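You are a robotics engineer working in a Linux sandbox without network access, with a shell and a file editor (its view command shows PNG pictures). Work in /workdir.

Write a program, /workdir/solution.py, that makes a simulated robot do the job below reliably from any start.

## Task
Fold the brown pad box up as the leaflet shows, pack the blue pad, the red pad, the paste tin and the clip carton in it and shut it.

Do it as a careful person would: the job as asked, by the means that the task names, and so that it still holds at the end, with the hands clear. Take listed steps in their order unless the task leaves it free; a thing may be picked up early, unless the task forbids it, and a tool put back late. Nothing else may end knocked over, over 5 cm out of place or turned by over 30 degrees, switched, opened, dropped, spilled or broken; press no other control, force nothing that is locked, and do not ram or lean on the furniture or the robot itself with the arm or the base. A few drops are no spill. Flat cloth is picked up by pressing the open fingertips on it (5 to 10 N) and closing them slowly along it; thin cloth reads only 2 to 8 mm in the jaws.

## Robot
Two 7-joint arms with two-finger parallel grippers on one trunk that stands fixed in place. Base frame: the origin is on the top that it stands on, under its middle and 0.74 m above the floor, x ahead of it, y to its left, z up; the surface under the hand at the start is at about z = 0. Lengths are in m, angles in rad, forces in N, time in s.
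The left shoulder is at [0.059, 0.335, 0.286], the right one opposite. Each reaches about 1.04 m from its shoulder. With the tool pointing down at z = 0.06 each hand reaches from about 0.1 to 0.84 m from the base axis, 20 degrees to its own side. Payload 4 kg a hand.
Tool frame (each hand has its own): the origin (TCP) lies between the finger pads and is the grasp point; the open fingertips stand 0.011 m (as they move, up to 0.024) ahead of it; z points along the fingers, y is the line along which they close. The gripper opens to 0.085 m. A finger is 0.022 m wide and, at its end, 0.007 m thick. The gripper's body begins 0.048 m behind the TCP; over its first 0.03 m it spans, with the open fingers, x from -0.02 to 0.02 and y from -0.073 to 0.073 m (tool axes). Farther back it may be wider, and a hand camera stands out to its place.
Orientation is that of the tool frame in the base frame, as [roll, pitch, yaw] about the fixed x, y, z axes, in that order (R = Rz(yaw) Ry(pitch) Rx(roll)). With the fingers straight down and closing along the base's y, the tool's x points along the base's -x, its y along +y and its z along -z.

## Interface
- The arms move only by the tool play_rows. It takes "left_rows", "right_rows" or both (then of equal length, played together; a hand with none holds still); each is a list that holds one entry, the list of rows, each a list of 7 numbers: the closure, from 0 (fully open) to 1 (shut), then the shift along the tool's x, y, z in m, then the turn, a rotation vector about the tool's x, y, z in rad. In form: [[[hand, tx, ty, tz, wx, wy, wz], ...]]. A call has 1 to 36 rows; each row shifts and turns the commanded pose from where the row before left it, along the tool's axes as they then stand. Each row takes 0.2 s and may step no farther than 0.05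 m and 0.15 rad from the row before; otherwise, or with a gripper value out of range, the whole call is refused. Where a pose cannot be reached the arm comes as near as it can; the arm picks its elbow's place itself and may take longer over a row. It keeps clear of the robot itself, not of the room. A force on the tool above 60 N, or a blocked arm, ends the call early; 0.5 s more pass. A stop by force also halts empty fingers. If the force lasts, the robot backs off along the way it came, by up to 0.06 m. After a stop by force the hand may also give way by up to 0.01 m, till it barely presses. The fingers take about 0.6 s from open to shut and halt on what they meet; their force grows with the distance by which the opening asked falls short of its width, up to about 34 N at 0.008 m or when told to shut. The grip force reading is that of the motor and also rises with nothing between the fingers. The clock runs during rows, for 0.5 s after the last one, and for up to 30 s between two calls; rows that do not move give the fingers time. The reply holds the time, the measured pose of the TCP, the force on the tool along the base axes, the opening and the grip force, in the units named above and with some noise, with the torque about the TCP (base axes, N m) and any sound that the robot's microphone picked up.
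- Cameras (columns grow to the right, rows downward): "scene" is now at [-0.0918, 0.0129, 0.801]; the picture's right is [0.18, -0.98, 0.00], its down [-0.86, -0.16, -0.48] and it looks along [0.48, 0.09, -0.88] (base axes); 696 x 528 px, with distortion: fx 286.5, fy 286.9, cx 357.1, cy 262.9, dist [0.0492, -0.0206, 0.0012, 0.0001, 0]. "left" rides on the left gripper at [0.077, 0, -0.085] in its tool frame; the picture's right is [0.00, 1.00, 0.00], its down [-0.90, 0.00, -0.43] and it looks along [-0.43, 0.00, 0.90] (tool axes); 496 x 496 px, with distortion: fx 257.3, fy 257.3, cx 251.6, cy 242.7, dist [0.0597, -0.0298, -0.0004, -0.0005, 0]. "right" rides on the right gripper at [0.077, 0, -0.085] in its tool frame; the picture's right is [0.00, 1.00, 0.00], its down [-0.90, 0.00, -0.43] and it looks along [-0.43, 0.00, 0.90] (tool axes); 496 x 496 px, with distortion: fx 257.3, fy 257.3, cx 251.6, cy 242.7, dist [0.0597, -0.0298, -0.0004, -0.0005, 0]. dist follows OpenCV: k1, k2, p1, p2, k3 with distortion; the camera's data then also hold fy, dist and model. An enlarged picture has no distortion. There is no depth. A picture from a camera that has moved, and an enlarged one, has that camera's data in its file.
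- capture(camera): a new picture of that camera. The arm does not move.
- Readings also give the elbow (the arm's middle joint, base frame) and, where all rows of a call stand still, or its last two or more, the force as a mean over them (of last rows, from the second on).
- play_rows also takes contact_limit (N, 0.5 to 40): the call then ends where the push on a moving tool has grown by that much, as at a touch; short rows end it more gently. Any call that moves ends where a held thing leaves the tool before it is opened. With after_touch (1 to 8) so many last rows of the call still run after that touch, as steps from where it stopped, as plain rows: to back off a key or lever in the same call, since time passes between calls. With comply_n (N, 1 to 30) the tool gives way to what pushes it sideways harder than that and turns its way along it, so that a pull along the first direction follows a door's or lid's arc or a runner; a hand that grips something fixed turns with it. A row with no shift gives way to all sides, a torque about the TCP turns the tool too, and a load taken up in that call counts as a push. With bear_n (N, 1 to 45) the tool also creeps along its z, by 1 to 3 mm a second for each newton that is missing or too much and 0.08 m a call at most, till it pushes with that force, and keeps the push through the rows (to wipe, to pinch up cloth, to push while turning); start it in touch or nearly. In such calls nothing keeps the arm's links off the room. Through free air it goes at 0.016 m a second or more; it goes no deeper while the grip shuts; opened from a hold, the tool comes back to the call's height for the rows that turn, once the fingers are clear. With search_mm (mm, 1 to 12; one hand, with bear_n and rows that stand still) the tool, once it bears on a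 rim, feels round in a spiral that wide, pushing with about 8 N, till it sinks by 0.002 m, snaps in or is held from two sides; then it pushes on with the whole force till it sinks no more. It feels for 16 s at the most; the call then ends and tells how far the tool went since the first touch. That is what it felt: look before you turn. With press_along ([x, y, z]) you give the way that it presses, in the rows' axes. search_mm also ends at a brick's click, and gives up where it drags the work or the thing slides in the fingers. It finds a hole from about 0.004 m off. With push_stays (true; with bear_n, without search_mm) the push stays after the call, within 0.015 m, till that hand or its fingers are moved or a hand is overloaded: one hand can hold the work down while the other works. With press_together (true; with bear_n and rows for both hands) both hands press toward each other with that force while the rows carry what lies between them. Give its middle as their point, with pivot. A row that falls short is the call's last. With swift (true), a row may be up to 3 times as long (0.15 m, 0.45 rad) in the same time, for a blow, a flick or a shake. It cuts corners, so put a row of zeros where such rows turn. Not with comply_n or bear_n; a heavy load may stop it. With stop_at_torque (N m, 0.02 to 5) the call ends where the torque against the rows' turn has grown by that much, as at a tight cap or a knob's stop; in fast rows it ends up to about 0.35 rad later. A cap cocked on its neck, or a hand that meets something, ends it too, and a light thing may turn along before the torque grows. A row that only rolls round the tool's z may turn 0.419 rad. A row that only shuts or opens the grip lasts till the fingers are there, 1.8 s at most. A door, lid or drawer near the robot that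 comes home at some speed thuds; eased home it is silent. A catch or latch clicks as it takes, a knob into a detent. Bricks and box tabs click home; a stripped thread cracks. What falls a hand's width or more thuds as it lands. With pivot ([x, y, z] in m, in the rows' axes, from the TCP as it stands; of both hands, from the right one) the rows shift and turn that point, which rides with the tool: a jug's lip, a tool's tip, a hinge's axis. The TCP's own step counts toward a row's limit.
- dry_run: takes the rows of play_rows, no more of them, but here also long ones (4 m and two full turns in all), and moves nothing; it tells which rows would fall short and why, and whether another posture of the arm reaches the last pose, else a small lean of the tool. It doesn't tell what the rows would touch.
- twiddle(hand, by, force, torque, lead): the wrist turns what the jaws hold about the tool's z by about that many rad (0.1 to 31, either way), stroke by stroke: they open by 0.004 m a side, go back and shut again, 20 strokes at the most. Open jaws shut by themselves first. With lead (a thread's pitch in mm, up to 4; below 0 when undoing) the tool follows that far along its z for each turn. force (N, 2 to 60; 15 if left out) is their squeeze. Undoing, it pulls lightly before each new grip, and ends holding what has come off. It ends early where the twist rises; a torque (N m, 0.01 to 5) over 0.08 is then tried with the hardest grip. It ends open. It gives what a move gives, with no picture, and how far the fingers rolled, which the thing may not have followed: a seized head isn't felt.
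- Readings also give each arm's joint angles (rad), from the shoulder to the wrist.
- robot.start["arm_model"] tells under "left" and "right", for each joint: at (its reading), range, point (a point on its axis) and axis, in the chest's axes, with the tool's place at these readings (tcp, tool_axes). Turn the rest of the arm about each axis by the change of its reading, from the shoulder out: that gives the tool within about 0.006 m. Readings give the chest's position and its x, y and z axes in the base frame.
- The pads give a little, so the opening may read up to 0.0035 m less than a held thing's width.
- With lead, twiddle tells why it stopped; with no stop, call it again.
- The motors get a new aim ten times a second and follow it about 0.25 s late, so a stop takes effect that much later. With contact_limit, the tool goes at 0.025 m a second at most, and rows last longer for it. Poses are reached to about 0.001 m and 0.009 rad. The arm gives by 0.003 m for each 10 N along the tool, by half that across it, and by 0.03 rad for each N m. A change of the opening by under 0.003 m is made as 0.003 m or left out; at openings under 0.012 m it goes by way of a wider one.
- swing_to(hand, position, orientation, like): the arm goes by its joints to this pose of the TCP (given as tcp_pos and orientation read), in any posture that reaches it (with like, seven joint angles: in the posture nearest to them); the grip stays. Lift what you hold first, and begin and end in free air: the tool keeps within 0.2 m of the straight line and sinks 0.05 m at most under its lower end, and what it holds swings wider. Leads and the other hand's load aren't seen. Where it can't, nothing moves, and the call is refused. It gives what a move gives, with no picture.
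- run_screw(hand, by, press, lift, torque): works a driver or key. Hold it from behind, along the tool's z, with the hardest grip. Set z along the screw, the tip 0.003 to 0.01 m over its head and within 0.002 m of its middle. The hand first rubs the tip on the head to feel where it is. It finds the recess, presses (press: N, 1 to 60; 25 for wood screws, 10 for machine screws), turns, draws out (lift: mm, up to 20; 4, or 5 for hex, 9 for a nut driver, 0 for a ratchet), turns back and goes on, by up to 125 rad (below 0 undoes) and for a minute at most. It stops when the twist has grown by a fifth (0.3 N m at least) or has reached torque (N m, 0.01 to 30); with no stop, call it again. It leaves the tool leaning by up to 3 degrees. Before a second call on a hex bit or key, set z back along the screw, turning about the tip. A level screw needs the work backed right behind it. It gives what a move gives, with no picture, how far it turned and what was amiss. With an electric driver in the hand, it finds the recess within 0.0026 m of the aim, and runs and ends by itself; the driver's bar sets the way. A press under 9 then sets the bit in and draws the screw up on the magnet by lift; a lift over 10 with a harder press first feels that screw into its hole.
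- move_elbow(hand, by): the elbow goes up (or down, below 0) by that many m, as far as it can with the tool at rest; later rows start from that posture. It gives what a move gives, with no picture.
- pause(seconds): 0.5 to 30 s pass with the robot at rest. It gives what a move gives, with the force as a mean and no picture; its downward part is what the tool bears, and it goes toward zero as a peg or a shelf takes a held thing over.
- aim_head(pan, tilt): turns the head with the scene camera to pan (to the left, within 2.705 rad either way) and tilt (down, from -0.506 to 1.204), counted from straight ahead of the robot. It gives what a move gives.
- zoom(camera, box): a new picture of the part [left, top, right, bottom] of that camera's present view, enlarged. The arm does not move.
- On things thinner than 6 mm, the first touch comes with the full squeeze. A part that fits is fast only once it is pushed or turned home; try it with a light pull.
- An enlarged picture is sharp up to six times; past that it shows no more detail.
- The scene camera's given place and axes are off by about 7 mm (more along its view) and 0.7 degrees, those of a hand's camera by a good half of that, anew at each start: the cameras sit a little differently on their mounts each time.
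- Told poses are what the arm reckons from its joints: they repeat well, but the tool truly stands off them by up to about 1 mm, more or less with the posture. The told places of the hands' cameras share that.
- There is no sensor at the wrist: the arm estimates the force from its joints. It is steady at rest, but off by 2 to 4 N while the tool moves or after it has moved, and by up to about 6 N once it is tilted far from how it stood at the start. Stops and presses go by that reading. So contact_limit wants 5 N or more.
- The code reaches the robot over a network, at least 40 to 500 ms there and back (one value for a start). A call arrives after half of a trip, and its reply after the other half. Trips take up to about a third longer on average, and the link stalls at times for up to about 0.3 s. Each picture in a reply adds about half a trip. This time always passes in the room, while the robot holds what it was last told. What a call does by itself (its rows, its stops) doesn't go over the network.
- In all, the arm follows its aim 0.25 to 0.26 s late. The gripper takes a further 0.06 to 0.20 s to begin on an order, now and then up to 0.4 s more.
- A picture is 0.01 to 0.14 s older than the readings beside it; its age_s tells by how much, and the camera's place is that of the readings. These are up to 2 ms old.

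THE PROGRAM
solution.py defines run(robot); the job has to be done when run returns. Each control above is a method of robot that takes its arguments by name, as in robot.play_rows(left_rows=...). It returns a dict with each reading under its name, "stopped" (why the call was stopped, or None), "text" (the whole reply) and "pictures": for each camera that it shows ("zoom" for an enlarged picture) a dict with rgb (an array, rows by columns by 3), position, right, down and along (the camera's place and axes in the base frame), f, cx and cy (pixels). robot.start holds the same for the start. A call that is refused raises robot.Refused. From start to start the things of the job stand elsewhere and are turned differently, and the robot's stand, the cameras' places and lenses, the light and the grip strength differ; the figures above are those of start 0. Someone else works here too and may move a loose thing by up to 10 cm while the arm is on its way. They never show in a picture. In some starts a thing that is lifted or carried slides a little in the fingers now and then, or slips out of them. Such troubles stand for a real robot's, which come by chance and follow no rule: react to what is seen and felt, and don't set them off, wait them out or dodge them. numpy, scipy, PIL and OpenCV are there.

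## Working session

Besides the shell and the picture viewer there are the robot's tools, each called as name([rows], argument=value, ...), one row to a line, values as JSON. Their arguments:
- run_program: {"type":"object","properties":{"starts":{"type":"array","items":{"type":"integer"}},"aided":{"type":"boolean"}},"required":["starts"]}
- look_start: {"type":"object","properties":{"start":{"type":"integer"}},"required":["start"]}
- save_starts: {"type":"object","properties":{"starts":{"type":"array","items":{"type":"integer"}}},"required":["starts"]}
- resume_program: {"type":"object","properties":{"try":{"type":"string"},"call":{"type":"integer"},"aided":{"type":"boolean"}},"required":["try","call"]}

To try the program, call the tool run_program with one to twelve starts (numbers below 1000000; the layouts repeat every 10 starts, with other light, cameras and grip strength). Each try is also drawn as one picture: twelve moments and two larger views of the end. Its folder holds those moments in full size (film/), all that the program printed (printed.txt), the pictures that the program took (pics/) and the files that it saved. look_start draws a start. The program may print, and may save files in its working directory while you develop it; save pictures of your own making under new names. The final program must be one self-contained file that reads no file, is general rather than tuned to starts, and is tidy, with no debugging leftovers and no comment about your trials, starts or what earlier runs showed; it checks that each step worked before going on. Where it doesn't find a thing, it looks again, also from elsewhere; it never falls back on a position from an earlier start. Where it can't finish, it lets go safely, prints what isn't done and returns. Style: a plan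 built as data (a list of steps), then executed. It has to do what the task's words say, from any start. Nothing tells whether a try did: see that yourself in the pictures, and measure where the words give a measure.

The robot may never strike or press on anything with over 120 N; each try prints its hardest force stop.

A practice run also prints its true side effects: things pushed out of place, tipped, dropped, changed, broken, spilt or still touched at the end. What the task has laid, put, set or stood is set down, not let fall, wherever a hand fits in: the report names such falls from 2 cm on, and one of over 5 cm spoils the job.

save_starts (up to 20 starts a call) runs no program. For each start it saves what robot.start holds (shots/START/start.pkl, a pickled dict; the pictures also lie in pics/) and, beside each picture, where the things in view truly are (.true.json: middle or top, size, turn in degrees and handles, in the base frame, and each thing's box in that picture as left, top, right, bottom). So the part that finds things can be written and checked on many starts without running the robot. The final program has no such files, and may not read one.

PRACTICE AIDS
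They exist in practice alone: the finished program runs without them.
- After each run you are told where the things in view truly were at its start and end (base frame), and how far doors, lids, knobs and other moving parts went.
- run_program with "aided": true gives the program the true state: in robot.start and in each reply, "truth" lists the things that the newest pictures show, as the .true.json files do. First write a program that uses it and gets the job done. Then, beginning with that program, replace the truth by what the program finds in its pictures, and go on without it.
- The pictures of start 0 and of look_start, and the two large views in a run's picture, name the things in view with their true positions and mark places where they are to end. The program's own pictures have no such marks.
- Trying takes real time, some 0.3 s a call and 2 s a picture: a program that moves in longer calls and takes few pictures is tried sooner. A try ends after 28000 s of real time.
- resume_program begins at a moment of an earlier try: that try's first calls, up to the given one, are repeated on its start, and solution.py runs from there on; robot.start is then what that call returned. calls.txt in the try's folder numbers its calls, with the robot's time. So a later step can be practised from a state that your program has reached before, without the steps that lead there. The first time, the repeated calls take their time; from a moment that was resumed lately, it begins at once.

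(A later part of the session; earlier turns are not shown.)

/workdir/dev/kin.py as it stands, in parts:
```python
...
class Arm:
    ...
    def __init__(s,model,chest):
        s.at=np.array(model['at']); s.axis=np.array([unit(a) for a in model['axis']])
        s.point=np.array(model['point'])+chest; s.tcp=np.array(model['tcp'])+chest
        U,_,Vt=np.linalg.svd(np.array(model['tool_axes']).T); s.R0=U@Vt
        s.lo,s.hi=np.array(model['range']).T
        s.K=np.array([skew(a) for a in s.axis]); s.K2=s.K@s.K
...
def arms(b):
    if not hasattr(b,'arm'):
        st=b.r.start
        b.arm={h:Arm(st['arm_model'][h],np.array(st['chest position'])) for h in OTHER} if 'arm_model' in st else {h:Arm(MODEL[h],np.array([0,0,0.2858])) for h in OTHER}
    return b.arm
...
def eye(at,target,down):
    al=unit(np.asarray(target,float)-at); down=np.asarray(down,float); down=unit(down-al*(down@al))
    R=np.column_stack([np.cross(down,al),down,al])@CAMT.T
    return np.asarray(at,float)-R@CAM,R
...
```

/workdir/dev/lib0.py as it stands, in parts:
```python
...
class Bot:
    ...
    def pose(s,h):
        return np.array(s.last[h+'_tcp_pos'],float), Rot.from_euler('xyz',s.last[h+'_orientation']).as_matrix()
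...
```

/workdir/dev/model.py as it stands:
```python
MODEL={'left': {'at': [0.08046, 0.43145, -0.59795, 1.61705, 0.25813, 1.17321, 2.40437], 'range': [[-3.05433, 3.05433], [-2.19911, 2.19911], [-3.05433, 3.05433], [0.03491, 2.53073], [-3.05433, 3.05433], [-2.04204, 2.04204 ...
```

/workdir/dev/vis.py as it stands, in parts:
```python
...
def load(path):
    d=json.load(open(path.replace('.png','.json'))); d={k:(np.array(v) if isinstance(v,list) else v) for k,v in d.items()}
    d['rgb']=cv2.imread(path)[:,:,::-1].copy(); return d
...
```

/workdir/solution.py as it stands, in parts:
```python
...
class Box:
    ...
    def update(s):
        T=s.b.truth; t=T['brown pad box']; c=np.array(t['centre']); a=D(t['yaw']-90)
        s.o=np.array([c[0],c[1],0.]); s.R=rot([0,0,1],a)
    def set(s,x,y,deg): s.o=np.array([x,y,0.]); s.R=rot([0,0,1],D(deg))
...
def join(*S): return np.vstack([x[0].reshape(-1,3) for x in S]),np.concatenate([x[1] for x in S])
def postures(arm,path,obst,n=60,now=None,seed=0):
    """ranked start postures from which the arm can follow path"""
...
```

```bash
mkdir -p /workdir/src; cd /workdir/src; cat > a_geom.py <<'EOF'
"""Fold a die-cut mailer box, pack it and shut it with two arms."""
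import itertools
from collections import namedtuple

import cv2
import numpy as np
from scipy.spatial.transform import Rotation

# ---------------------------------------------------------------- geometry

UP = np.array([0.0, 0.0, 1.0])
HANDS = ("left", "right")
OTHER = {"left": "right", "right": "left"}
rad = np.deg2rad
norm = np.linalg.norm


class Failed(Exception):
    """A step could not be done."""


def unit(v):
    v = np.asarray(v, float)
    return v / np.maximum(norm(v, axis=-1, keepdims=True), 1e-12)


def turn(axis, angle):
    return Rotation.from_rotvec(unit(axis) * angle).as_matrix()


def wrap(angle):
    return (angle + np.pi) % (2 * np.pi) - np.pi


def tool_axes(z, x):
    """Orientation with the fingers along z and the camera's side toward x."""
    z = unit(z)
    x = unit(x - z * (x @ z))
    return np.column_stack([x, np.cross(z, x), z])


def leaning(toward, degrees, camera):
    """Fingers down, the wrist tipped toward a level direction."""
    upright = tool_axes(-UP, camera)
    return turn(np.cross(UP, toward), rad(degrees)) @ upright


def level(angle):
    return np.array([np.cos(angle), np.sin(angle), 0.0])


def to_segment(points, a, b):
    along = np.clip((points - a) @ (b - a) / ((b - a) @ (b - a)), 0, 1)
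    return norm(points - a - along[..., None] * (b - a), axis=-1)


def gap(centres, radii, others, other_radii):
    """Smallest gap between each set of spheres (..., n, 3) and some other spheres (m, 3)."""
    if not len(others):
        return np.full(centres.shape[:-2], 1.0)
    a, b = centres.reshape(-1, 3).astype(np.float32), others.astype(np.float32)
    square = (a * a).sum(1)[:, None] + (b * b).sum(1) - 2 * a @ b.T
    nearest = (np.sqrt(np.maximum(square, 0)) - np.float32(other_radii)).min(1)
    return (nearest.reshape(centres.shape[:-1]) - radii).min(-1)


def fill(outline, step):
    """Points along a convex outline and on a grid inside it."""
    outline = np.asarray(outline, float)
    points = [np.linspace(a, b, int(norm(b - a) / step) + 1, endpoint=False)
              for a, b in zip(outline, np.roll(outline, -1, 0))]
    low, high = outline.min(0), outline.max(0)
    axes = [np.linspace(a, b, int((b - a) / step) + 2)[1:-1] for a, b in zip(low, high)]
    points.append(np.array(list(itertools.product(*axes))).reshape(-1, 2))
    return np.vstack(points)


# ---------------------------------------------------------------- the box
# Flat coordinates of the blank: v toward the front wall, u to the left, from the middle of the base.

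CARD = 0.003
Panel = namedtuple("Panel", "parent hinge out outline")


def strip(v0, u0, v1, u1):
    return [(v0, -u0), (v1, -u1), (v1, u1), (v0, u0)]


def blank_panels():
    panels = {
        "base": Panel(None, (0, 0), (1, 0), strip(-0.064, 0.119, 0.064, 0.119)),
        "front": Panel("base", (0.064, 0), (1, 0), strip(0.064, 0.12, 0.1075, 0.12)),
        "rim": Panel("front", (0.1075, 0), (1, 0), strip(0.1075, 0.116, 0.1137, 0.116)),
        "inner": Panel("rim", (0.1137, 0), (1, 0), strip(0.1137, 0.116, 0.1545, 0.113)),
        "back": Panel("base", (-0.064, 0), (-1, 0), strip(-0.064, 0.119, -0.107, 0.119)),
        "lid": Panel("back", (-0.107, 0), (-1, 0), strip(-0.107, 0.1145, -0.2245, 0.1145)),
        "tuck": Panel("lid", (-0.2245, 0), (-1, 0), strip(-0.2245, 0.109, -0.259, 0.098)),
    }
    for name, s in (("left", 1), ("right", -1)):
        def mirrored(*corners):
            return [(v, s * u) for v, u in corners]
        side = name + " side"
        panels[side] = Panel("base", (0, s * 0.119), (0, s), mirrored(
            (-0.061, 0.119), (0.061, 0.119), (0.061, 0.161), (-0.061, 0.161)))
        panels[name + " front ear"] = Panel(side, (0.061, s * 0.119), (1, 0), mirrored(
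            (0.061, 0.122), (0.116, 0.122), (0.116, 0.15), (0.096, 0.1595), (0.061, 0.1595)))
        panels[name + " back ear"] = Panel(side, (-0.061, s * 0.119), (-1, 0), mirrored(
            (-0.061, 0.122), (-0.1105, 0.122), (-0.1105, 0.15), (-0.09, 0.1595), (-0.061, 0.1595)))
        panels[name + " wing"] = Panel("lid", (-0.1775, s * 0.1145), (0, s), mirrored(
            (-0.112, 0.1145), (-0.217, 0.1145), (-0.204, 0.1495), (-0.151, 0.1495)))
    return panels


PANELS = blank_panels()
PANEL_POINTS = {name: fill(panel.outline, 0.02) for name, panel in PANELS.items()}


class Box:
    """Where the box lies (x, y, heading of its front) and how far each crease is folded, in degrees."""

    def __init__(self, place, folds=None):
        self.place = np.array(place, float)
        self.folds = dict(dict.fromkeys(PANELS, 0.0), **(folds or {}))

    def moved(self, place):
        return Box(place, self.folds)

    def folded(self, folds):
        return Box(self.place, dict(self.folds, **folds))

    def frame(self, name="base"):
        """Rotation and shift that take a panel's flat coordinates to the robot's base frame."""
        panel = PANELS[name]
        if panel.parent is None:
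            return turn(UP, self.place[2]), np.array([self.place[0], self.place[1], 0.0])
        rotation, shift = self.frame(panel.parent)
        hinge = np.array([*panel.hinge, CARD / 2])
        fold = turn(np.cross([*panel.out, 0], UP), rad(self.folds[name]))
        return rotation @ fold, shift + rotation @ (hinge - fold @ hinge)

    def at(self, v, u, z=0.0, name="base"):
        rotation, shift = self.frame(name)
        return rotation @ np.array([v, u, z]) + shift

    def way(self, v, u, z=0.0, name="base"):
        return self.frame(name)[0] @ np.array([v, u, z], float)

    def local(self, point):
        rotation, shift = self.frame()
        return (point - shift) @ rotation

    def spread(self, name, flat, z=CARD / 2):
        rotation, shift = self.frame(name)
        return np.column_stack([flat, np.full(len(flat), z)]) @ rotation.T + shift

    def points(self, without=()):
        return np.vstack([self.spread(name, flat) for name, flat in PANEL_POINTS.items() if name not in without])

    def standing(self, without=()):
        points = self.points(without)
        return points[points[:, 2] > 0.008]


EOF
cat > b_arm.py <<'EOF'
# ---------------------------------------------------------------- the robot's shape

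FINGER_HALF_WIDTH, FINGER_THICKNESS, SHUT_REACH = 0.011, 0.0065, 0.024
FULL_OPENING = 0.085
Pose = namedtuple("Pose", "at axes opening")

# Capsules (end, end, radius) round the camera mast with its foot, bracket and head.
MAST = [((0, 0, 0.1), (-0.1, 0, 0.75), 0.03), ((0, 0, 0), (0, 0, 0.045), 0.048),
        ((-0.09, 0, 0.085), (0.058, 0, 0.085), 0.022), ((-0.1, -0.03, 0.8), (-0.1, 0.03, 0.8), 0.08)]
MAST = [(np.array(a, float), np.array(b, float), r) for a, b, r in MAST]


def closure(opening):
    return float(np.interp(opening, [0, 0.0211, 0.0419, 0.0643, 0.085], [1, 0.75, 0.5, 0.25, 0]))


def reach(opening):
    """How far the fingertips stand ahead of the TCP."""
    return np.sqrt(0.0572 ** 2 - (opening / 2 - 0.0063) ** 2) - 0.033


def hand_spheres(opening):
    """Centres (tool frame) and radii; the first FINGERTIPS of them may touch the work."""
    w, tip = opening / 2, reach(opening)
    rows = [(0, s * (w + y), tip - z, r) for y, z, r in ((0.002, 0.01, 0.01), (0.005, 0.028, 0.012)) for s in (1, -1)]
    rows += [(0, s * (w * 0.95 + 0.017), tip - 0.052, 0.017) for s in (1, -1)]
    rows += [(0, s * (w * 0.25 + 0.04), -0.062, 0.022) for s in (1, -1)]
    rows += [(0, 0, -0.07, 0.025), (0, 0, -0.11, 0.04), (0.077, 0, -0.095, 0.025)]
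    rows += [(0.055, s * 0.022, -0.165, 0.028) for s in (1, -1)]
    rows += [(0, 0, z, 0.045) for z in (-0.16, -0.21, -0.26, -0.31)]
    rows = np.array(rows)
    return rows[:, :3], rows[:, 3]


FINGERTIPS = 4
LINK_RADII = np.array([0.052] * 7 + [0.047] * 4)


def about(axis, angles):
    """Rotations about one axis by many angles."""
    k = np.cross(np.eye(3), axis)
    angles = angles[..., None, None]
    return np.eye(3) + np.sin(angles) * k + (1 - np.cos(angles)) * (k @ k)


class Arm:
    """Kinematics of one arm, for many postures at once."""

    def __init__(self, model, chest):
        self.readings = np.array(model["at"])
        self.axes = unit(model["axis"])
        self.points = np.array(model["point"]) + chest
        self.tcp = np.array(model["tcp"]) + chest
        self.tool = Rotation.from_matrix(np.array(model["tool_axes"]).T).as_matrix()
        self.low, self.high = np.array(model["range"]).T
        tcp, self.upright_tool, points, axes = self.forward(np.zeros(7))
        self.signs = np.sign(axes[:, 1] + axes[:, 2])
        self.shoulder = np.array([points[0, 0], points[0, 1], points[1, 2]])
        self.upper, self.fore, self.hand = np.diff([points[1, 2], points[3, 2], points[5, 2], tcp[2]])
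        self.column = (self.shoulder * [1, 1, 0], self.shoulder, 0.07)

    def forward(self, joints):
        rotation, shift = np.eye(3), np.zeros(joints.shape[:-1] + (3,))
        points, axes = [], []
        for j in range(7):
            points.append(rotation @ self.points[j] + shift)
            axes.append(rotation @ self.axes[j] + 0 * shift)
            rotation = rotation @ about(self.axes[j], joints[..., j] - self.readings[j])
            shift = points[-1] - rotation @ self.points[j]
        return rotation @ self.tcp + shift, rotation @ self.tool, np.stack(points, -2), np.stack(axes, -2)

    def elbow(self, wrist, swivel):
        """The elbow's place, swung out of the upright plane, and the room left in its bend."""
        span = norm(wrist - self.shoulder, axis=-1, keepdims=True)
        along = (wrist - self.shoulder) / span
        across = unit(np.cross(along, UP))
        cosine = (span ** 2 - self.upper ** 2 - self.fore ** 2) / (2 * self.upper * self.fore)
        bend = np.arccos(np.clip(cosine[..., 0], -1, 1))
        ahead = (span ** 2 + self.upper ** 2 - self.fore ** 2) / (2 * span)
        aside = np.sqrt(np.maximum(self.upper ** 2 - ahead ** 2, 1e-6))
        out = np.cross(across, along) * np.cos(swivel) + across * np.sin(swivel)
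        return self.shoulder + along * ahead + out * aside, np.minimum(bend - 0.4, self.high[3] - bend)

    def inverse(self, elbow, wrist, axes):
        """Joint angles for both ways of bending the wrist, stacked on a new first axis."""
        upper, fore = unit(elbow - self.shoulder), unit(wrist - elbow)
        hinge = unit(np.cross(upper, fore))
        q1 = np.arctan2(upper[..., 1], upper[..., 0])
        q2 = np.arccos(np.clip(upper[..., 2], -1, 1))
        side = np.stack([-np.sin(q1), np.cos(q1), 0 * q1], -1)
        q3 = np.arctan2((np.cross(side, hinge) * upper).sum(-1), (side * hinge).sum(-1))
        q4 = np.arccos(np.clip((upper * fore).sum(-1), -1, 1))
        rest = np.stack([np.cross(hinge, fore), hinge, fore], -2) @ axes @ self.upright_tool.T
        q5 = np.arctan2(rest[..., 1, 2], rest[..., 0, 2])
        q6 = np.arccos(np.clip(rest[..., 2, 2], -1, 1))
        q7 = np.arctan2(rest[..., 2, 1], -rest[..., 2, 0])
        both = [np.stack([q1, q2, q3, q4, q5 + flip, q6 * np.cos(flip), q7 + flip], -1) for flip in (0, np.pi)]
        return wrap(np.array(both) * self.signs)

    def links(self, elbow, wrist):
        """Sphere centres along the upper arm and the forearm."""
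        upper = [self.shoulder + (elbow - self.shoulder) * f for f in np.linspace(0.2, 1, 7)]
        fore = [elbow + (wrist - elbow) * f for f in (0.2, 0.4, 0.6, 0.8)]
        return np.stack(upper + fore, -2)

    def spheres(self, joints, opening):
        tcp, axes, points, _ = self.forward(joints)
        offsets, radii = hand_spheres(opening)
        hand = tcp[..., None, :] + offsets @ np.swapaxes(axes, -1, -2)
        links = self.links(points[..., 3, :], points[..., 5, :])
        return np.concatenate([hand, links], -2), np.concatenate([radii, LINK_RADII])


# ---------------------------------------------------------------- choosing how to do a stroke

SWIVELS = rad(np.array([0, -20, 20, -40, 40, -60, 60, -80, 80]))
HOVER = 0.1
ENOUGH = 0.025
Way = namedtuple("Way", "hand option cost joints centres radii")


class Option(namedtuple("Option", "keys cost detail")):
    """One way of placing a hand for a stroke: its key poses, a penalty, and what is needed to make it."""


def hovering(pose, height=HOVER):
    """The pose raised so that the fingertips are at least that high."""
    tip = pose.at[2] + pose.axes[2, 2] * reach(pose.opening) - abs(pose.axes[2, 1]) * pose.opening / 2
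    return pose._replace(at=pose.at + UP * max(height - tip, 0.0))


def tightness(clearance):
    return np.where(clearance < 0, np.inf, 3 * np.maximum(1 - clearance / ENOUGH, 0) ** 2)


def to_capsules(centres, radii, capsules):
    return np.min([(to_segment(centres, a, b) - radii).min(-1) - r for a, b, r in capsules], 0)


def ways(arms, hand, options, obstacles, now=None, keep=2):
    """The options that this hand can carry out, with postures, the best first.

    obstacles holds, for each key pose, the points that the hand must keep off and whether its tips may touch them.
    """
    arm = arms[hand]
    fixed = MAST + [arms[OTHER[hand]].column]
    at = np.array([[key.at for key in option.keys] for option in options])
    axes = np.array([[key.axes for key in option.keys] for option in options])
    shapes = [hand_spheres(key.opening) for key in options[0].keys]
    radii = shapes[0][1]
    centres = at[:, :, None] + np.array([shape[0] for shape in shapes]) @ np.swapaxes(axes, -1, -2)
    wrist = at - axes[..., 2] * arm.hand
    clear = to_capsules(centres, radii, fixed + [arm.column]).min(1)
    clear = np.minimum(clear, (centres[..., 2] - radii)[..., FINGERTIPS:].min((1, 2)))
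    alive = np.flatnonzero((clear > 0) & (arm.elbow(wrist, 0.0)[1].min(1) > 0.04))
    for k, (points, touching) in enumerate(obstacles):
        first = FINGERTIPS if touching else 0
        room = gap(centres[alive, k, first:], radii[first:], points, 0.002)
        clear[alive] = np.minimum(clear[alive], room * 2)
    alive = alive[clear[alive] > 0]
    if not len(alive):
        return []
    wrist, axes = wrist[alive, None], axes[alive, None]
    elbow, _ = arm.elbow(wrist, SWIVELS[:, None, None])
    links = arm.links(elbow, wrist)
    room = np.minimum(to_capsules(links, LINK_RADII, fixed).min(-1), links[..., 2].min((-1, -2)) - 0.12)
    joints = arm.inverse(elbow, wrist, axes)
    joints[..., 1:, :] = joints[..., :1, :] + np.cumsum(wrap(np.diff(joints, axis=-2)), -2)
    margin = np.minimum(joints - arm.low, arm.high - joints).min((-1, -2))
    cost = (np.array([options[i].cost for i in alive])[:, None] + tightness(np.minimum(clear[alive, None], room))
            + 0.3 * np.abs(SWIVELS) + np.where(margin < 0.04, np.inf, 1.5 * np.maximum(1 - margin / 0.3, 0) ** 2)
            + np.maximum(np.abs(np.diff(joints, axis=-2)).max((-1, -2)) - 0.8, 0))
    if now is not None:
        cost = cost + 0.12 * np.abs(joints[..., 0, :] - now).max(-1)
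    found = []
    for n, i in enumerate(alive):
        best = cost[:, n].min(0)
        for s in np.argsort(best)[:keep]:
            if np.isfinite(best[s]):
                body = np.concatenate([centres[i], links[n, s]], -2)
                start = joints[cost[:, n, s].argmin(), n, s, 0]
                found.append(Way(hand, options[i], best[s], start, body, np.concatenate([radii, LINK_RADII])))
    return sorted(found, key=lambda way: way.cost)


def pairs(workers, helpers, count=1, limit=60):
    """The cheapest (cost, worker, helper) in which the two arms keep clear of each other."""
    found = []
    if not helpers:
        return found
    bodies = np.array([helper.centres[-1] for helper in helpers])
    costs = np.array([helper.cost for helper in helpers])
    for worker in workers[:limit // 3] + workers[limit // 3::max(1, 3 * len(workers) // (2 * limit))]:
        if len(found) >= count and worker.cost + costs.min() >= found[count - 1][0]:
            break
        swept = worker.centres.reshape(-1, 3)
        total = costs + tightness(gap(bodies, helpers[0].radii, swept, np.resize(worker.radii, len(swept))) - 0.005)
        best = total.argmin()
        if np.isfinite(total[best]):
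            found = sorted(found + [(worker.cost + total[best], worker, helpers[best])], key=lambda pair: pair[0])
    return found[:count]


EOF
cat > /tmp/t1.py <<'EOF'
import pickle,time
exec(open('/workdir/src/a_geom.py').read()); exec(open('/workdir/src/b_arm.py').read())
np.set_printoptions(precision=3,suppress=True,linewidth=150)
s=pickle.load(open('/workdir/shots/3/start.pkl','rb'))
for h in HANDS:
    A=Arm(s['arm_model'][h],np.array(s['chest position'])); print(A.signs,A.shoulder,A.upper,A.fore,A.hand)
    R=leaning(level(1),25,level(2)); p=np.array([0.3,0.1,0.05]); w=p-R[:,2]*A.hand
    for sw in (0,0.7):
        e,_=A.elbow(w,sw); q=A.inverse(e,w,R); P,Q,pts,_=A.forward(q); print(q,P-p,np.abs(Q-R).max(),pts[0,3]-e)
EOF
python3 /tmp/t1.py
```

```text
[-1.  1.  1.  1.  1.  1.  1.] [0.06  0.33  0.286] 0.42078870349154635 0.3143301093892683 0.3095000312854195
[[ 0.368  0.609  0.     2.235 -0.873  0.571 -1.561]
 [ 0.368  0.609  0.     2.235  2.269 -0.571  1.58 ]] [[-0.    -0.001  0.   ]
 [-0.001 -0.001 -0.   ]] 0.0001778692462084397 [ 0.002  0.005 -0.   ]
[[ 1.042  0.865  0.995  2.235 -1.276  1.189 -1.14 ]
 [ 1.042  0.865  0.995  2.235  1.866 -1.189  2.002]] [[ 0.008 -0.004 -0.008]
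 [ 0.007 -0.003 -0.008]] 0.00012890637861356913 [ 0.009  0.001 -0.004]
[ 1.  1. -1.  1. -1.  1. -1.] [ 0.06  -0.33   0.286] 0.42078139057201286 0.31438801534115624 0.30949999667242367
[[ 1.049  1.028  0.     1.124 -0.021  1.426  0.959]
 [ 1.049  1.028  0.     1.124  3.121 -1.426 -2.183]] [[-0.001  0.001 -0.   ]
 [-0.001  0.     0.   ]] 0.00017977635164689865 [ 0.005 -0.003  0.   ]
[[ 0.723  1.148 -0.782  1.124  0.579  1.543  0.554]
 [ 0.723  1.148 -0.782  1.124 -2.562 -1.543 -2.588]] [[-0.001 -0.004  0.008]
 [-0.001 -0.004  0.008]] 0.00023747037933247173 [ 0.003 -0.007  0.004]
```

```bash
cd /workdir/src; cat > c_rig.py <<'EOF'
# ---------------------------------------------------------------- moving the arms

class Rig:
    """The robot, with the poses that its hands were last told to take."""

    def __init__(self, robot):
        self.robot = robot
        self.reading = robot.start
        chest = np.array(robot.start["chest position"])
        self.arms = {hand: Arm(robot.start["arm_model"][hand], chest) for hand in HANDS}
        self.aim = {hand: self.measured(hand) for hand in HANDS}
        self.random = np.random.default_rng(0)

    def call(self, control, **arguments):
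        reply = getattr(self.robot, control)(**arguments)
        if "left_tcp_pos" in reply:
            self.reading = reply
        return reply

    def measured(self, hand):
        axes = Rotation.from_euler("xyz", self.reading[hand + "_orientation"]).as_matrix()
        opening = float(np.clip(self.reading[hand + "_gripper_width"], 0, FULL_OPENING))
        return Pose(np.array(self.reading[hand + "_tcp_pos"], float), axes, opening * (opening > 0.002))

    def force(self, hand):
        return np.array(self.reading[hand + "_contact_force"], float)

    def joints(self, hand):
        return np.array(self.reading[hand + "_joint angles"], float)

    def body(self, hand):
        return self.arms[hand].spheres(self.joints(hand), self.aim[hand].opening)

    def lag(self, hand):
        """How far the hand stands from where it was sent."""
        return self.measured(hand).at - self.aim[hand].at

    @staticmethod
    def between(start, poses, step):
        """The poses with others put in, so that each is one row from the one before."""
        path = []
        for pose in poses:
            spin = Rotation.from_matrix(start.axes.T @ pose.axes).as_rotvec()
            count = max(1, int(np.ceil(max(norm(pose.at - start.at) / step, norm(spin) / 0.14))))
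            for f in np.arange(1, count + 1) / count:
                path.append(Pose(start.at + (pose.at - start.at) * f,
                                 start.axes @ Rotation.from_rotvec(spin * f).as_matrix(),
                                 start.opening + (pose.opening - start.opening) * f))
            start = pose
        return path

    @staticmethod
    def rows(start, path):
        return [[[closure(b.opening), *map(float, (b.at - a.at) @ a.axes),
                  *map(float, Rotation.from_matrix(a.axes.T @ b.axes).as_rotvec())]
                 for a, b in zip([start] + path, path)]]

    def play(self, poses, step=0.04, **options):
        """Take each hand through its poses; tells whether that ran to its end."""
        paths = {hand: self.between(self.aim[hand], list(poses[hand]), step) for hand in poses}
        length = max(map(len, paths.values()))
        for first in range(0, length, 36):
            parts = {hand: (path + path[-1:] * length)[first:min(first + 36, length)] for hand, path in paths.items()}
            rows = {hand + "_rows": self.rows(self.aim[hand], part) for hand, part in parts.items()}
            stopped = self.call("play_rows", **rows, **options)["stopped"]
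            for hand, part in parts.items():
                self.aim[hand] = self.measured(hand)._replace(opening=part[-1].opening) if stopped else part[-1]
            if stopped:
                return False
        return True

    def move(self, hand, *poses, **options):
        return self.play({hand: poses}, **options)

    def shift(self, hand, by, **options):
        return self.move(hand, self.aim[hand]._replace(at=self.aim[hand].at + by), **options)

    def grip(self, hand, opening):
        if abs(opening - self.aim[hand].opening) > 0.001:
            self.move(hand, self.aim[hand]._replace(opening=opening))

    def reaches(self, hand, poses):
        """Whether the arm can follow these poses from the posture that it has."""
        reply = self.robot.dry_run(**{hand + "_rows": self.rows(self.aim[hand], list(poses))})
        return "fall short" not in reply["text"]

    def rise(self, hand):
        pose = hovering(self.aim[hand])
        if pose.at[2] > self.aim[hand].at[2] + 0.005:
            self.move(hand, pose)

    def clearance(self, hand, joints, obstacles):
        """The room round an arm that travels through these postures."""
        arm, other = self.arms[hand], self.arms[OTHER[hand]]
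        centres, radii = arm.spheres(joints, self.aim[hand].opening)
        n = len(radii) - len(LINK_RADII)
        upper = np.stack([centres[..., n, :], centres[..., n + 2, :], centres[..., n + 4, :]], -2)
        folded = norm(centres[..., :n, None, :] - upper[..., None, :, :], axis=-1).min(-1) - radii[:n] - LINK_RADII[0]
        return np.min([to_capsules(centres, radii, MAST + [other.column]),
                       to_capsules(centres[..., :n, :], radii[:n], [arm.column]), folded.min(-1),
                       gap(centres, radii, *self.body(OTHER[hand])), (centres[..., 2] - radii).min(-1) - 0.05,
                       gap(centres[..., :n, :], radii[:n], obstacles[obstacles[:, 2] > 0.045], 0.005)], 0)

    def route(self, hand, goal, obstacles):
        """Postures to pass through on a clear way to the goal, or None."""
        arm, start = self.arms[hand], self.joints(hand)
        at_start, at_goal = self.clearance(hand, np.array([start, goal]), obstacles)
        if at_goal < -0.012:
            return None
        for stops, count, scatter in ((0, 1, 0), (1, 60, 0.25), (1, 150, 0.5), (2, 200, 0.4), (2, 400, 0.7)):
            mix = np.sort(self.random.uniform(0, 1, (count, stops, 7)), 1)
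            vias = start + (goal - start) * mix + self.random.normal(0, scatter, mix.shape) * [1, .6, 1, .6, 1, 1, 1]
            vias = np.clip(vias - [0, scatter / 2, 0, 0, 0, 0, 0], arm.low + 0.1, arm.high - 0.1)
            corners = np.concatenate([np.tile(start, (count, 1, 1)), vias, np.tile(goal, (count, 1, 1))], 1)
            legs = np.diff(corners, axis=1)
            good = np.arange(count)
            for samples in (4, 24):
                joints = corners[good, :-1, None] + legs[good, :, None] * np.linspace(0, 1, samples + 2)[1:-1, None]
                wanted = np.minimum(at_start + 0.04 * np.abs(joints - start).max(-1),
                                    at_goal + 0.04 * np.abs(joints - goal).max(-1))
                room = self.clearance(hand, joints, obstacles) - np.minimum(wanted, 0.025) + 0.006
                good = good[room.min((1, 2)) > 0]
                if not len(good):
                    break
            else:
                return corners[good[norm(legs[good], axis=-1).sum(1).argmin()], 1:]
        return None

    def swing(self, hand, goal, pose=None, halvings=3):
        """Go straight by the joints, in hops short enough for swing_to to take the same way."""
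        arm, start = self.arms[hand], self.joints(hand)
        tcp, axes, _, _ = arm.forward(np.linspace(start, goal, 12))
        direct = to_segment(tcp, tcp[0], tcp[-1] + 1e-6).max() < 0.14 and tcp[:, 2].min() > tcp[[0, -1], 2].min() - 0.03
        if direct or not halvings:
            end = pose or Pose(tcp[-1], axes[-1], 0)
            try:
                reply = self.call("swing_to", hand=hand, position=end.at.tolist(), like=goal.tolist(),
                                  orientation=Rotation.from_matrix(end.axes).as_euler("xyz").tolist())
            except self.robot.Refused:
                if not halvings:
                    return False
            else:
                end = self.measured(hand) if reply["stopped"] else end
                self.aim[hand] = end._replace(opening=self.aim[hand].opening)
                return not reply["stopped"]
        return self.swing(hand, (start + goal) / 2, None, halvings - 1) and self.swing(hand, goal, pose, halvings - 1)

    def travel(self, hand, pose, joints, obstacles):
        """Bring a hand through free air to a pose, in the posture given."""
        self.rise(hand)
        if np.abs(joints - self.joints(hand)).max() < 0.03:
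            return self.move(hand, pose._replace(opening=self.aim[hand].opening))
        route = self.route(hand, joints, obstacles)
        return (route is not None and all(self.swing(hand, via) for via in route[:-1])
                and self.swing(hand, route[-1], pose))

    def park(self, hand, obstacles):
        """Take a hand up and out to its own side."""
        shoulder = self.arms[hand].shoulder
        at = shoulder + [0.36, 0.16 * np.sign(shoulder[1]), 0.0]
        options = [Option([Pose(at, tool_axes(-UP, level(a)), 0.0)], 0, None) for a in np.arange(8) * np.pi / 4]
        return any(self.travel(hand, way.option.keys[0], way.joints, obstacles)
                   for way in ways(self.arms, hand, options, [], self.joints(hand))[:3])

    def take_places(self, wanted, obstacles):
        """Bring each hand over the start of its way, in an order that keeps them apart."""
        waiting = list(wanted)
        for attempt in range(3):
            for way in waiting + waiting[:1]:
                if any(way is other for other in waiting) and self.travel(way.hand, way.option.keys[0], way.joints, obstacles):
                    waiting = [other for other in waiting if other is not way]
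            if not waiting:
                return True
            blocker = OTHER[waiting[attempt % len(waiting)].hand]
            self.park(blocker, obstacles)
            waiting += [way for way in wanted if way.hand == blocker and all(way is not other for other in waiting)]
        return False

    def bear(self, hand, push):
        """Lower a hand that stands just over the work till it presses with about that force."""
        idle = self.force(hand)[2]
        depth = 0.004 + push / 5000
        for _ in range(5):
            self.shift(hand, -UP * depth, step=0.004)
            missing = push - (self.force(hand)[2] - idle)
            if missing < 0.2 * push:
                return True
            depth = min(missing / 2600, 0.006)
        return False


EOF
cat > d_strokes.py <<'EOF'
# ---------------------------------------------------------------- strokes of the fingers

def half_span(axes, way):
    """How far the tip of the shut fingers extends from its middle along a direction."""
    return FINGER_HALF_WIDTH * abs(axes[:, 0] @ way) + FINGER_THICKNESS * abs(axes[:, 1] @ way)


def stylus(point, axes, *normals):
    """Shut fingers whose tip rests against the planes through a point that have these normals."""
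    middle = point + sum(normal * half_span(axes, normal) for normal in normals)
    return Pose(middle - axes[:, 2] * SHUT_REACH, axes, 0.0)


def free_leans(leans, count=8, cameras=4):
    """(penalty, orientation) for fingers that may lean and face any way."""
    for lean in leans:
        for toward in np.arange(count if lean else 1) * 2 * np.pi / count:
            for camera in np.arange(cameras) * 2 * np.pi / cameras:
                yield (lean / 40) ** 2, leaning(level(toward), lean, level(toward + camera))


def square_leans(out, sideways, outward, cameras=(0, 1, 2, 3)):
    """(penalty, orientation) for fingers that keep one face square to a level direction."""
    along = np.cross(UP, out)
    for side, radial, camera in itertools.product(sideways, outward, cameras):
        axes = turn(out, rad(side)) @ leaning(out, radial, turn(UP, camera * np.pi / 2) @ out)
        yield (side / 40) ** 2 + (radial / 20) ** 2, axes


class Stroke:
    """Something that one hand does to the box. Its options are given in the box's own frame."""

    moving = ()   # the panels that it moves
    result = {}   # the folds that it leaves
    holds = ()    # (v, u) spots where the other hand may hold the box down meanwhile

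    def choices(self):
        """(penalty, orientation, place) for each way of doing it."""
        raise NotImplementedError

    def keys(self, box, axes, place):
        """The poses that stand for the whole stroke."""
        raise NotImplementedError

    def stages(self):
        """The folds at each key pose."""
        raise NotImplementedError

    def options(self, box):
        heading = box.frame()[0]
        found = []
        for penalty, axes, place in self.choices():
            keys = self.keys(box, heading @ axes, place)
            found.append(Option([hovering(keys[0])] + keys, penalty, (axes, place)))
        return found

    def obstacles(self, box, things):
        stages = [box] + [box.folded(stage) for stage in self.stages()]
        return [(np.vstack([stage.standing(self.moving), things]), k > 0) for k, stage in enumerate(stages)]

    def swept(self, box):
        return np.vstack([box.folded(stage).standing() for stage in [{}] + self.stages()])


class Hold(Stroke):
    """Shut fingers that press the box on the bench."""

    def __init__(self, spots, swept):
        self.spots, self.around = spots, swept

    def choices(self):
        return [(penalty, axes, spot) for penalty, axes in free_leans((0, 15, 28, 40)) for spot in self.spots]

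    def keys(self, box, axes, place):
        return [stylus(box.at(*place, CARD), axes, UP)]

    def obstacles(self, box, things):
        return [(np.vstack([box.standing(), things]), False), (np.vstack([self.around, things]), False)]


def grid(vs, us):
    return list(itertools.product(vs, us))


BASE_SPOTS = grid((-0.04, 0, 0.035), (-0.07, -0.035, 0, 0.035, 0.07))
LID_SPOTS = grid((-0.125, -0.165), (-0.09, -0.06, -0.02, 0.02, 0.06, 0.09))
SIDEWAYS = (0, 15, -15, 28, -28, 40, -40)


class Crease(Stroke):
    """Take a flat flap up by its edge and fold it past upright, so that it keeps a set."""

    def __init__(self, flap, length, places, over, holds, carried=()):
        self.flap, self.length, self.places, self.over, self.holds = flap, length, places, over, holds
        self.moving = (flap, *carried)
        self.result = {flap: 0.6 * (over - 19)}

    def choices(self):
        out = np.array([*PANELS[self.flap].out, 0.0])
        return [(penalty + 0.3 * (camera % 2), axes, place) for camera in range(4) for place in self.places
                for penalty, axes in square_leans(out, SIDEWAYS, (0, -10), [camera])]

    def line(self, box, place):
        """A point under the hinge and the direction from it to the flap's edge."""
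        panel = PANELS[self.flap]
        out = box.way(*panel.out)
        return box.at(*panel.hinge) + np.cross(UP, out) * place, out

    def tip(self, box, axes, place, s, z):
        hinge, out = self.line(box, place)
        return stylus(hinge + out * s + UP * z, axes, out, UP)

    @staticmethod
    def under(radius, degrees):
        """(s, z) of a point on the flap's outer face."""
        c, s = np.cos(rad(degrees)), np.sin(rad(degrees))
        return radius * c + CARD / 2 * s, CARD / 2 + radius * s - CARD / 2 * c

    def lifting(self, overlap):
        """The tip pushes on the edge and takes it up by friction."""
        return [np.subtract(self.under(self.length - overlap, a), (0, 0.001 - 0.3 * overlap * np.sin(rad(a))))
                for a in range(5, 66, 5)]

    def folding(self):
        """The tip comes again from below the raised edge and pushes the flap over."""
        depth = self.length * np.sin(rad(22)) - 0.004
        path = [(self.length + 0.004, self.lifting(0.006)[-1][1]), (self.length + 0.004, 0.003)]
        path += [np.subtract(self.under(self.length - 0.003, a), (0, depth)) for a in range(22, 60, 7)]
        return path + [self.under(0.6 * self.length, a) for a in np.linspace(80, self.over, 9)]

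    def leaving(self):
        return [self.under(0.6 * self.length, a) for a in np.linspace(self.over, 85, 4)] + [(0.03, 0.7 * self.length)]

    def keys(self, box, axes, place):
        spots = [(self.length + 0.008, 0), self.under(0.7 * self.length, 60), self.folding()[-1]]
        return [self.tip(box, axes, place, *spot) for spot in spots]

    def stages(self):
        return [{}, {self.flap: 60}, {self.flap: self.over}]


class FrontWall(Crease):
    """Take the front up by the inner wall's edge and stand it against the ears."""

    def __init__(self):
        super().__init__("rim", 0.047, (-0.03, 0, 0.03, -0.098, 0.098), 90, BASE_SPOTS, ("front", "inner"))
        self.result = {"front": 43, "rim": 15, "inner": 15, "left front ear": 85, "right front ear": 85}

    def choices(self):
        return [(penalty, axes, place) for place in self.places
                for penalty, axes in square_leans(np.array([1.0, 0, 0]), SIDEWAYS, (0,), (0, 2))]

    def folding(self):
        path = [(0.052, self.lifting(0.006)[-1][1]), (0.052, 0.002), (0.044, 0.002), (0.042, 0.008), (0.037, 0.015)]
        return path + [(0.028, 0.022), (0.015, 0.027), (0.0, 0.03), (-0.015, 0.03), (-0.03, 0.03), (-0.042, 0.03)]

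    def leaving(self):
        return [(-0.042, 0.03), (0.02, 0.03)]

    def stages(self):
        return [{}, {"front": 25, "rim": 25, "inner": 25}, {"front": 90, "rim": 18, "inner": 18}]


class Ear(Stroke):
    """Sweep an ear round its hinge, well past square."""

    holds = BASE_SPOTS
    over = 150

    def __init__(self, ear):
        self.ear = ear
        self.moving = (ear,)
        self.result = {ear: 78}

    def choices(self):
        return [(penalty, axes, None) for penalty, axes in free_leans((0, 12, 24, 34))]

    def against(self, box, axes, degrees, off=0.0):
        panel = PANELS[self.ear]
        box = box.folded({self.ear: degrees})
        spot = box.at(panel.hinge[0] + 0.03 * panel.out[0], np.sign(panel.hinge[1]) * 0.1575, 0, self.ear)
        normal, down, depth = box.way(0, 0, -1, self.ear), axes[:, 2], 0.017
        across = normal - down * (normal @ down)
        beside = (half_span(axes, normal) + depth * max(-normal @ down, 0) + off) / (across @ across)
        return stylus(spot + across * beside + down * depth, axes)

    def keys(self, box, axes, place):
        return [self.against(box, axes, 0, 0.012)] + [self.against(box, axes, a) for a in (80, self.over)]

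    def stages(self):
        return [{}, {self.ear: 80}, {self.ear: self.over}]


def straddle(box, axes, place, v, z, opening):
    """Open fingers with the tip of the one inside the box at (v, z), its pad facing the front wall."""
    front = axes[:, 1] * np.sign(axes[:, 1] @ box.way(1, 0))
    tip = box.at(v, place, z + FINGER_HALF_WIDTH * abs(axes[2, 0]))
    return Pose(tip + front * opening / 2 - axes[:, 2] * reach(opening), axes, opening)


class Roll(Stroke):
    """One finger rolls the inner wall over the ears and down; the other then pinches the double wall home."""

    moving = ("front", "rim", "inner")
    holds = grid((-0.045, -0.02), (-0.085, -0.06, -0.03, 0, 0.03, 0.06, 0.085))
    result = dict.fromkeys(moving + ("left side", "right side", "left front ear", "right front ear"), 90)
    over = [(0.132, 0.06), (0.11, 0.06), (0.09, 0.061), (0.07, 0.062), (0.055, 0.061), (0.044, 0.056),
            (0.037, 0.05), (0.035, 0.04), (0.035, 0.03)]

    def choices(self):
        return [(penalty + abs(place), axes, place) for place in (0, 0.035, -0.035, 0.07, -0.07)
                for penalty, axes in square_leans(np.array([1.0, 0, 0]), SIDEWAYS[:5], (0, 10), (1, 3))]

    def keys(self, box, axes, place):
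        return [straddle(box, axes, place, *spot, 0.07) for spot in (self.over[0], self.over[4], (0.035, 0.02))]

    def stages(self):
        return [{}, {"front": 90, "rim": 25, "inner": 25}, {"front": 90, "rim": 60, "inner": 60}]


EOF
cat > x_dev.py <<'EOF'
np.set_printoptions(precision=3, suppress=True, linewidth=170)
import time
NAMES = {'front': 'front wall', 'rim': 'wall top', 'inner': 'inner wall', 'back': 'back wall', 'lid': 'lid', 'tuck': 'lid flap'}
for a_, b_ in (('left', 'right'), ('right', 'left')):
    NAMES.update({a_ + ' side': b_ + ' side', a_ + ' front ear': b_ + ' front ear', a_ + ' back ear': b_ + ' back ear', a_ + ' wing': b_ + ' lid wing'})
TRUTH = {}
class Spy:
    def __init__(s, robot):
        s._r = robot; s.Refused = robot.Refused; s.start = dict(robot.start); s.calls = 0; s.t = robot.start['t']
        if 'arm_model' not in s.start: s.start['arm_model'] = MODEL; s.start['chest position'] = [0, 0, 0.2858]
        s.note(s.start)
    def note(s, r):
        for t in r.get('truth', []) or []: TRUTH[t['name'].replace('brown pad box ', '')] = t
        if r.get('stopped'): print('   STOP', r['stopped'])
        if 't' in r: s.t = r['t']
        if 'ound' in r.get('text', '') and 'sound' in r.get('text', '').lower():
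            print('   ', [l for l in r['text'].split('\n') if 'sound' in l.lower()])
        return r
    def __getattr__(s, k):
        f = getattr(s._r, k)
        def g(**kw):
            try: r = s.note(f(**kw)); s.calls += k != 'dry_run'
            except s.Refused as e: print('   refused', k, e); raise
            if k == 'swing_to':
                d = np.abs(np.array(r[kw['hand'] + '_joint angles']) - kw['like']).max()
                if d > 0.15: print('   swing off like by %.2f' % d, np.array(r[kw['hand'] + '_joint angles']), np.array(kw['like']))
            if k == 'dry_run' and 'fall short' in r['text']: print('   dry', r['text'][:260])
            return r
        return g
def true_box():
    t = TRUTH['brown pad box']; a = rad(t['yaw'] - 90)
    if 'left side' in TRUTH and 'right side' in TRUTH:
        l, r = np.array(TRUTH['right side']['pivot']), np.array(TRUTH['left side']['pivot'])
        b = np.arctan2(l[1] - r[1], l[0] - r[0]) - np.pi / 2
        if abs(wrap(2 * (b - a))) < rad(3): a = b
    return Box([*t['centre'][:2], a], {k: TRUTH[n]['now'] for k, n in NAMES.items() if n in TRUTH})
def true_things():
    out = [np.zeros((0, 3))]
    for k in ('blue pad', 'red pad', 'paste tin', 'clip carton', 'pad kit board'):
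        if k in TRUTH:
            t = TRUTH[k]; w, h = np.array(t['size'][:2]) / 2
            p = fill([(-w, -h), (w, -h), (w, h), (-w, h)], 0.025)
            out.append(np.column_stack([p, np.full(len(p), t['size'][2] / 2)]) @ turn(UP, rad(t['yaw'])).T + t['centre'])
    return np.vstack(out)
SHORT = {'front': 'F', 'rim': 'R', 'inner': 'I', 'back': 'B', 'lid': 'L', 'tuck': 'T', 'left side': 'lS', 'right side': 'rS', 'left front ear': 'lfe', 'right front ear': 'rfe', 'left back ear': 'lbe', 'right back ear': 'rbe', 'left wing': 'lW', 'right wing': 'rW'}
def show(rig, hand, what):
    b = true_box(); R = b.frame()[0]
    print('  %-7s' % what, ' '.join('%s%.0f' % (s, b.folds[k]) for k, s in SHORT.items() if abs(b.folds[k]) > 2), '| lag', np.round(rig.lag(hand) @ R * 1e3).astype(int), 'F', np.round(rig.force(hand) @ R).astype(int),
          'w%.0f' % (rig.measured(hand).opening * 1e3), '| %.3f %.3f %.0f t%s' % (*b.place[:2], np.rad2deg(b.place[2]), TRUTH['brown pad box']['tilt']), '#%d %.0fs' % (rig.robot.calls, rig.robot.t))
EOF
cat > e_job.py <<'EOF'
class Job:
    def __init__(self, robot):
        self.rig = Rig(robot)
        self.holder = None
        self.look()

    def look(self):
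        self.box, self.things = true_box(), true_things()

    def plan(self, stroke, box, count=1):
        rig, found = self.rig, []
        options, obstacles = stroke.options(box), stroke.obstacles(box, self.things)
        workers = {hand: ways(rig.arms, hand, options, obstacles, rig.joints(hand)) for hand in HANDS}
        if not any(workers.values()):
            return []
        hold = Hold(stroke.holds, stroke.swept(box))
        options, obstacles = hold.options(box), hold.obstacles(box, self.things)
        for hand in HANDS:
            if workers[hand]:
                helpers = ways(rig.arms, OTHER[hand], options, obstacles, rig.joints(OTHER[hand]))
                found += pairs(workers[hand], helpers[:300] + helpers[300::max(1, len(helpers) // 300)], count)
        return sorted(found, key=lambda pair: pair[0])[:count]

    def begin(self, stroke):
        rig = self.rig
        t0 = time.time()
        found = self.plan(stroke, self.box, 4)
        print(type(stroke).__name__, stroke.moving[0], 'plan %.1fs' % (time.time() - t0), ['%.1f' % f[0] for f in found])
        for cost, worker, helper in found:
            print('  ', *['%s z%s x%s %s c%.1f' % (w.hand, w.option.detail[0][:, 2].round(2), w.option.detail[0][:, 0].round(1), w.option.detail[1], w.cost) for w in (worker, helper)])
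            for hand in HANDS:
                rig.rise(hand)
            if not rig.take_places([helper, worker], np.vstack([self.box.standing(), self.things])):
                print('   no way'); continue
            rig.play({w.hand: [w.option.keys[0]] for w in (worker, helper)})
            if rig.reaches(helper.hand, helper.option.keys[1:]) and rig.reaches(worker.hand, worker.option.keys[1:]):
                self.look()
                pose = Hold.keys(None, self.box, self.box.frame()[0] @ helper.option.detail[0], helper.option.detail[1])[0]
                rig.move(helper.hand, pose._replace(at=pose.at + UP * 0.012), pose._replace(at=pose.at + UP * 0.002))
                rig.bear(helper.hand, stroke.push)
                return worker.hand, self.box.frame()[0] @ worker.option.detail[0], worker.option.detail[1]
        raise Failed("no way")

    def crease(self, stroke):
        rig = self.rig
        stroke.push = 26
        hand, axes, place = self.begin(stroke)
        box, length = self.box, stroke.length
        out = stroke.line(box, place)[1]
        def tips(spots): return [stroke.tip(box, axes, place, s + extra, z) for s, z in spots]
        extra = 0
        rig.move(hand, *tips([(length + 0.008, 0.014), (length + 0.008, 0.003), (length + 0.008, -0.0005), (length, -0.0005), (length - 0.006, -0.0005), (length - 0.006, -0.0005)]))
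        show(rig, hand, 'touch')
        extra = rig.lag(hand) @ out - 0.006
        rig.move(hand, *tips(stroke.lifting(0.006))); show(rig, hand, 'lifted')
        rig.move(hand, *tips(stroke.folding()[:2])); show(rig, hand, 'free')
        rig.move(hand, *tips(stroke.folding()[2:7])); show(rig, hand, 'mid')
        rig.move(hand, *tips(stroke.folding()[7:])); show(rig, hand, 'over')
        rig.move(hand, *tips(stroke.leaving())); rig.rise(hand); show(rig, hand, 'rest')
        self.look()

    def ear(self, stroke):
        rig = self.rig
        stroke.push = 12
        hand, axes, place = self.begin(stroke)
        box = self.box
        rig.move(hand, stroke.against(box, axes, 0, 0.012), *[stroke.against(box, axes, a) for a in np.linspace(0, stroke.over, 13)]); show(rig, hand, 'over')
        rig.move(hand, *[stroke.against(box, axes, a) for a in (125, 100, 75)], stroke.against(box, axes, 70, 0.004)); rig.rise(hand); show(rig, hand, 'rest')
        self.look()

    def roll(self, stroke):
        rig = self.rig
        stroke.push = 15
        hand, axes, place = self.begin(stroke)
        box = self.box
        for spot in stroke.over:
            rig.move(hand, straddle(box, axes, place, *spot, 0.07)); show(rig, hand, str(spot))
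        for w in (0.05, 0.031):
            rig.move(hand, *[straddle(box, axes, place, 0.035, 0.03, w)] * 2); show(rig, hand, 'w%.3f' % w)
        for w, z in ((0.025, 0.025), (0.019, 0.02), (0.013, 0.018)):
            rig.move(hand, *[straddle(box, axes, place, 0.066 - w, z, w)] * 2); show(rig, hand, 'w%.3f' % w)
        rig.move(hand, straddle(box, axes, place, 0.066 - 0.0095, 0.018, 0.0095)._replace(opening=0)); rig.move(hand, rig.aim[hand]); show(rig, hand, 'shut')
        rig.grip(hand, 0.035); show(rig, hand, 'open'); rig.rise(hand); show(rig, hand, 'rest')
        self.look()


EOF
cat > m1.py <<'EOF'
def run(robot):
    robot = Spy(robot); robot.capture(camera='scene')
    job = Job(robot)
    for s in ('left', 'right'):
        job.crease(Crease(s + ' side', 0.042, (0, 0.04, -0.04), 128, BASE_SPOTS, (s + ' front ear', s + ' back ear')))
    for s in ('left front', 'left back', 'right front', 'right back'):
        job.ear(Ear(s + ' ear'))
    job.crease(FrontWall())
    job.roll(Roll())
    for h in HANDS: job.rig.park(h, job.box.standing())
EOF
cat > mk.sh <<'EOF'
cd /workdir/src; cat a_geom.py b_arm.py c_rig.py d_strokes.py ../dev/model.py x_dev.py e_job.py $1.py > ../solution.py; python3 -m py_compile ../solution.py; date
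EOF
sh mk.sh m1
cat > /workdir/dev/fake.py <<'EOF'
"""kinematic stand-in for offline checks"""
import pickle, json, sys, importlib.util, numpy as np
from scipy.spatial.transform import Rotation
def load():
    spec=importlib.util.spec_from_file_location('sol','/workdir/solution.py'); m=importlib.util.module_from_spec(spec); spec.loader.exec_module(m); return m
def start(n):
    s=pickle.load(open(f'/workdir/shots/{n}/start.pkl','rb')); T={}
    for c in ('left','right','scene'):
        for t in json.load(open(f'/workdir/shots/{n}/pics/000_{c}.true.json'))['things']: T[t['name']]=t
    s['truth']=list(T.values()); return s
class Fake:
    class Refused(Exception): pass
    def __init__(s,n): s.start=start(n)
EOF
cat > /tmp/t2.py <<'EOF'
import sys,time; sys.path.insert(0,'/workdir/dev')
from fake import *
S=load()
for n in (0,6,3,7):
    S.TRUTH.clear(); job=S.Job(S.Spy(Fake(n))); box=job.box
    st=[S.Crease(s + ' side', 0.042, (0, 0.04, -0.04), 128, S.BASE_SPOTS, (s + ' front ear', s + ' back ear')) for s in ('left','right')]+[S.Ear(s+' ear') for s in ('left front', 'left back', 'right front', 'right back')]+[S.FrontWall(),S.Roll()]
    for k in st:
        t=time.time(); f=job.plan(k,box); print(n,k.moving[0],'%.1fs'%(time.time()-t),[('%.1f'%c,w.hand,'%.1f %.1f'%(w.cost,h.cost)) for c,w,h in f]); box=box.folded(k.result)
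EOF
python3 /tmp/t2.py
```

```text
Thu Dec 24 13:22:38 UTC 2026
0 left side 0.9s [('0.2', 'left', '0.1 0.1')]
0 right side 0.9s [('0.4', 'right', '0.3 0.1')]
0 left front ear 0.8s [('0.2', 'left', '0.1 0.1')]
0 left back ear 0.8s [('0.3', 'left', '0.2 0.1')]
0 right front ear 0.9s [('0.2', 'right', '0.1 0.1')]
0 right back ear 0.8s [('0.4', 'left', '0.3 0.1')]
0 rim 0.8s [('0.2', 'right', '0.1 0.1')]
0 front 0.7s [('0.2', 'left', '0.2 0.1')]
6 left side 0.8s [('0.3', 'left', '0.2 0.1')]
6 right side 0.8s [('0.2', 'right', '0.1 0.1')]
6 left front ear 0.9s [('0.2', 'left', '0.1 0.1')]
6 left back ear 0.7s [('0.3', 'right', '0.1 0.2')]
6 right front ear 0.8s [('0.2', 'left', '0.2 0.1')]
6 right back ear 0.9s [('0.6', 'left', '0.2 0.4')]
6 rim 0.8s [('0.3', 'left', '0.2 0.1')]
6 front 0.7s [('0.2', 'left', '0.1 0.1')]
3 left side 0.6s [('0.6', 'right', '0.5 0.2')]
3 right side 0.5s [('0.7', 'left', '0.4 0.3')]
3 left front ear 0.8s [('0.4', 'right', '0.2 0.2')]
3 left back ear 0.5s [('2.3', 'right', '2.2 0.2')]
3 right front ear 0.1s []
3 right back ear 0.6s [('1.0', 'left', '0.7 0.3')]
3 rim 0.6s [('0.5', 'right', '0.3 0.2')]
3 front 0.7s [('0.7', 'right', '0.5 0.2')]
7 left side 0.5s [('1.0', 'left', '0.2 0.9')]
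7 right side 0.5s [('1.0', 'right', '0.9 0.1')]
7 left front ear 0.4s [('0.8', 'right', '0.6 0.2')]
7 left back ear 0.1s []
7 right front ear 0.1s []
7 right back ear 0.5s [('1.0', 'right', '0.9 0.1')]
7 rim 0.4s [('0.8', 'right', '0.7 0.1')]
7 front 0.4s [('1.2', 'right', '1.0 0.2')]
```

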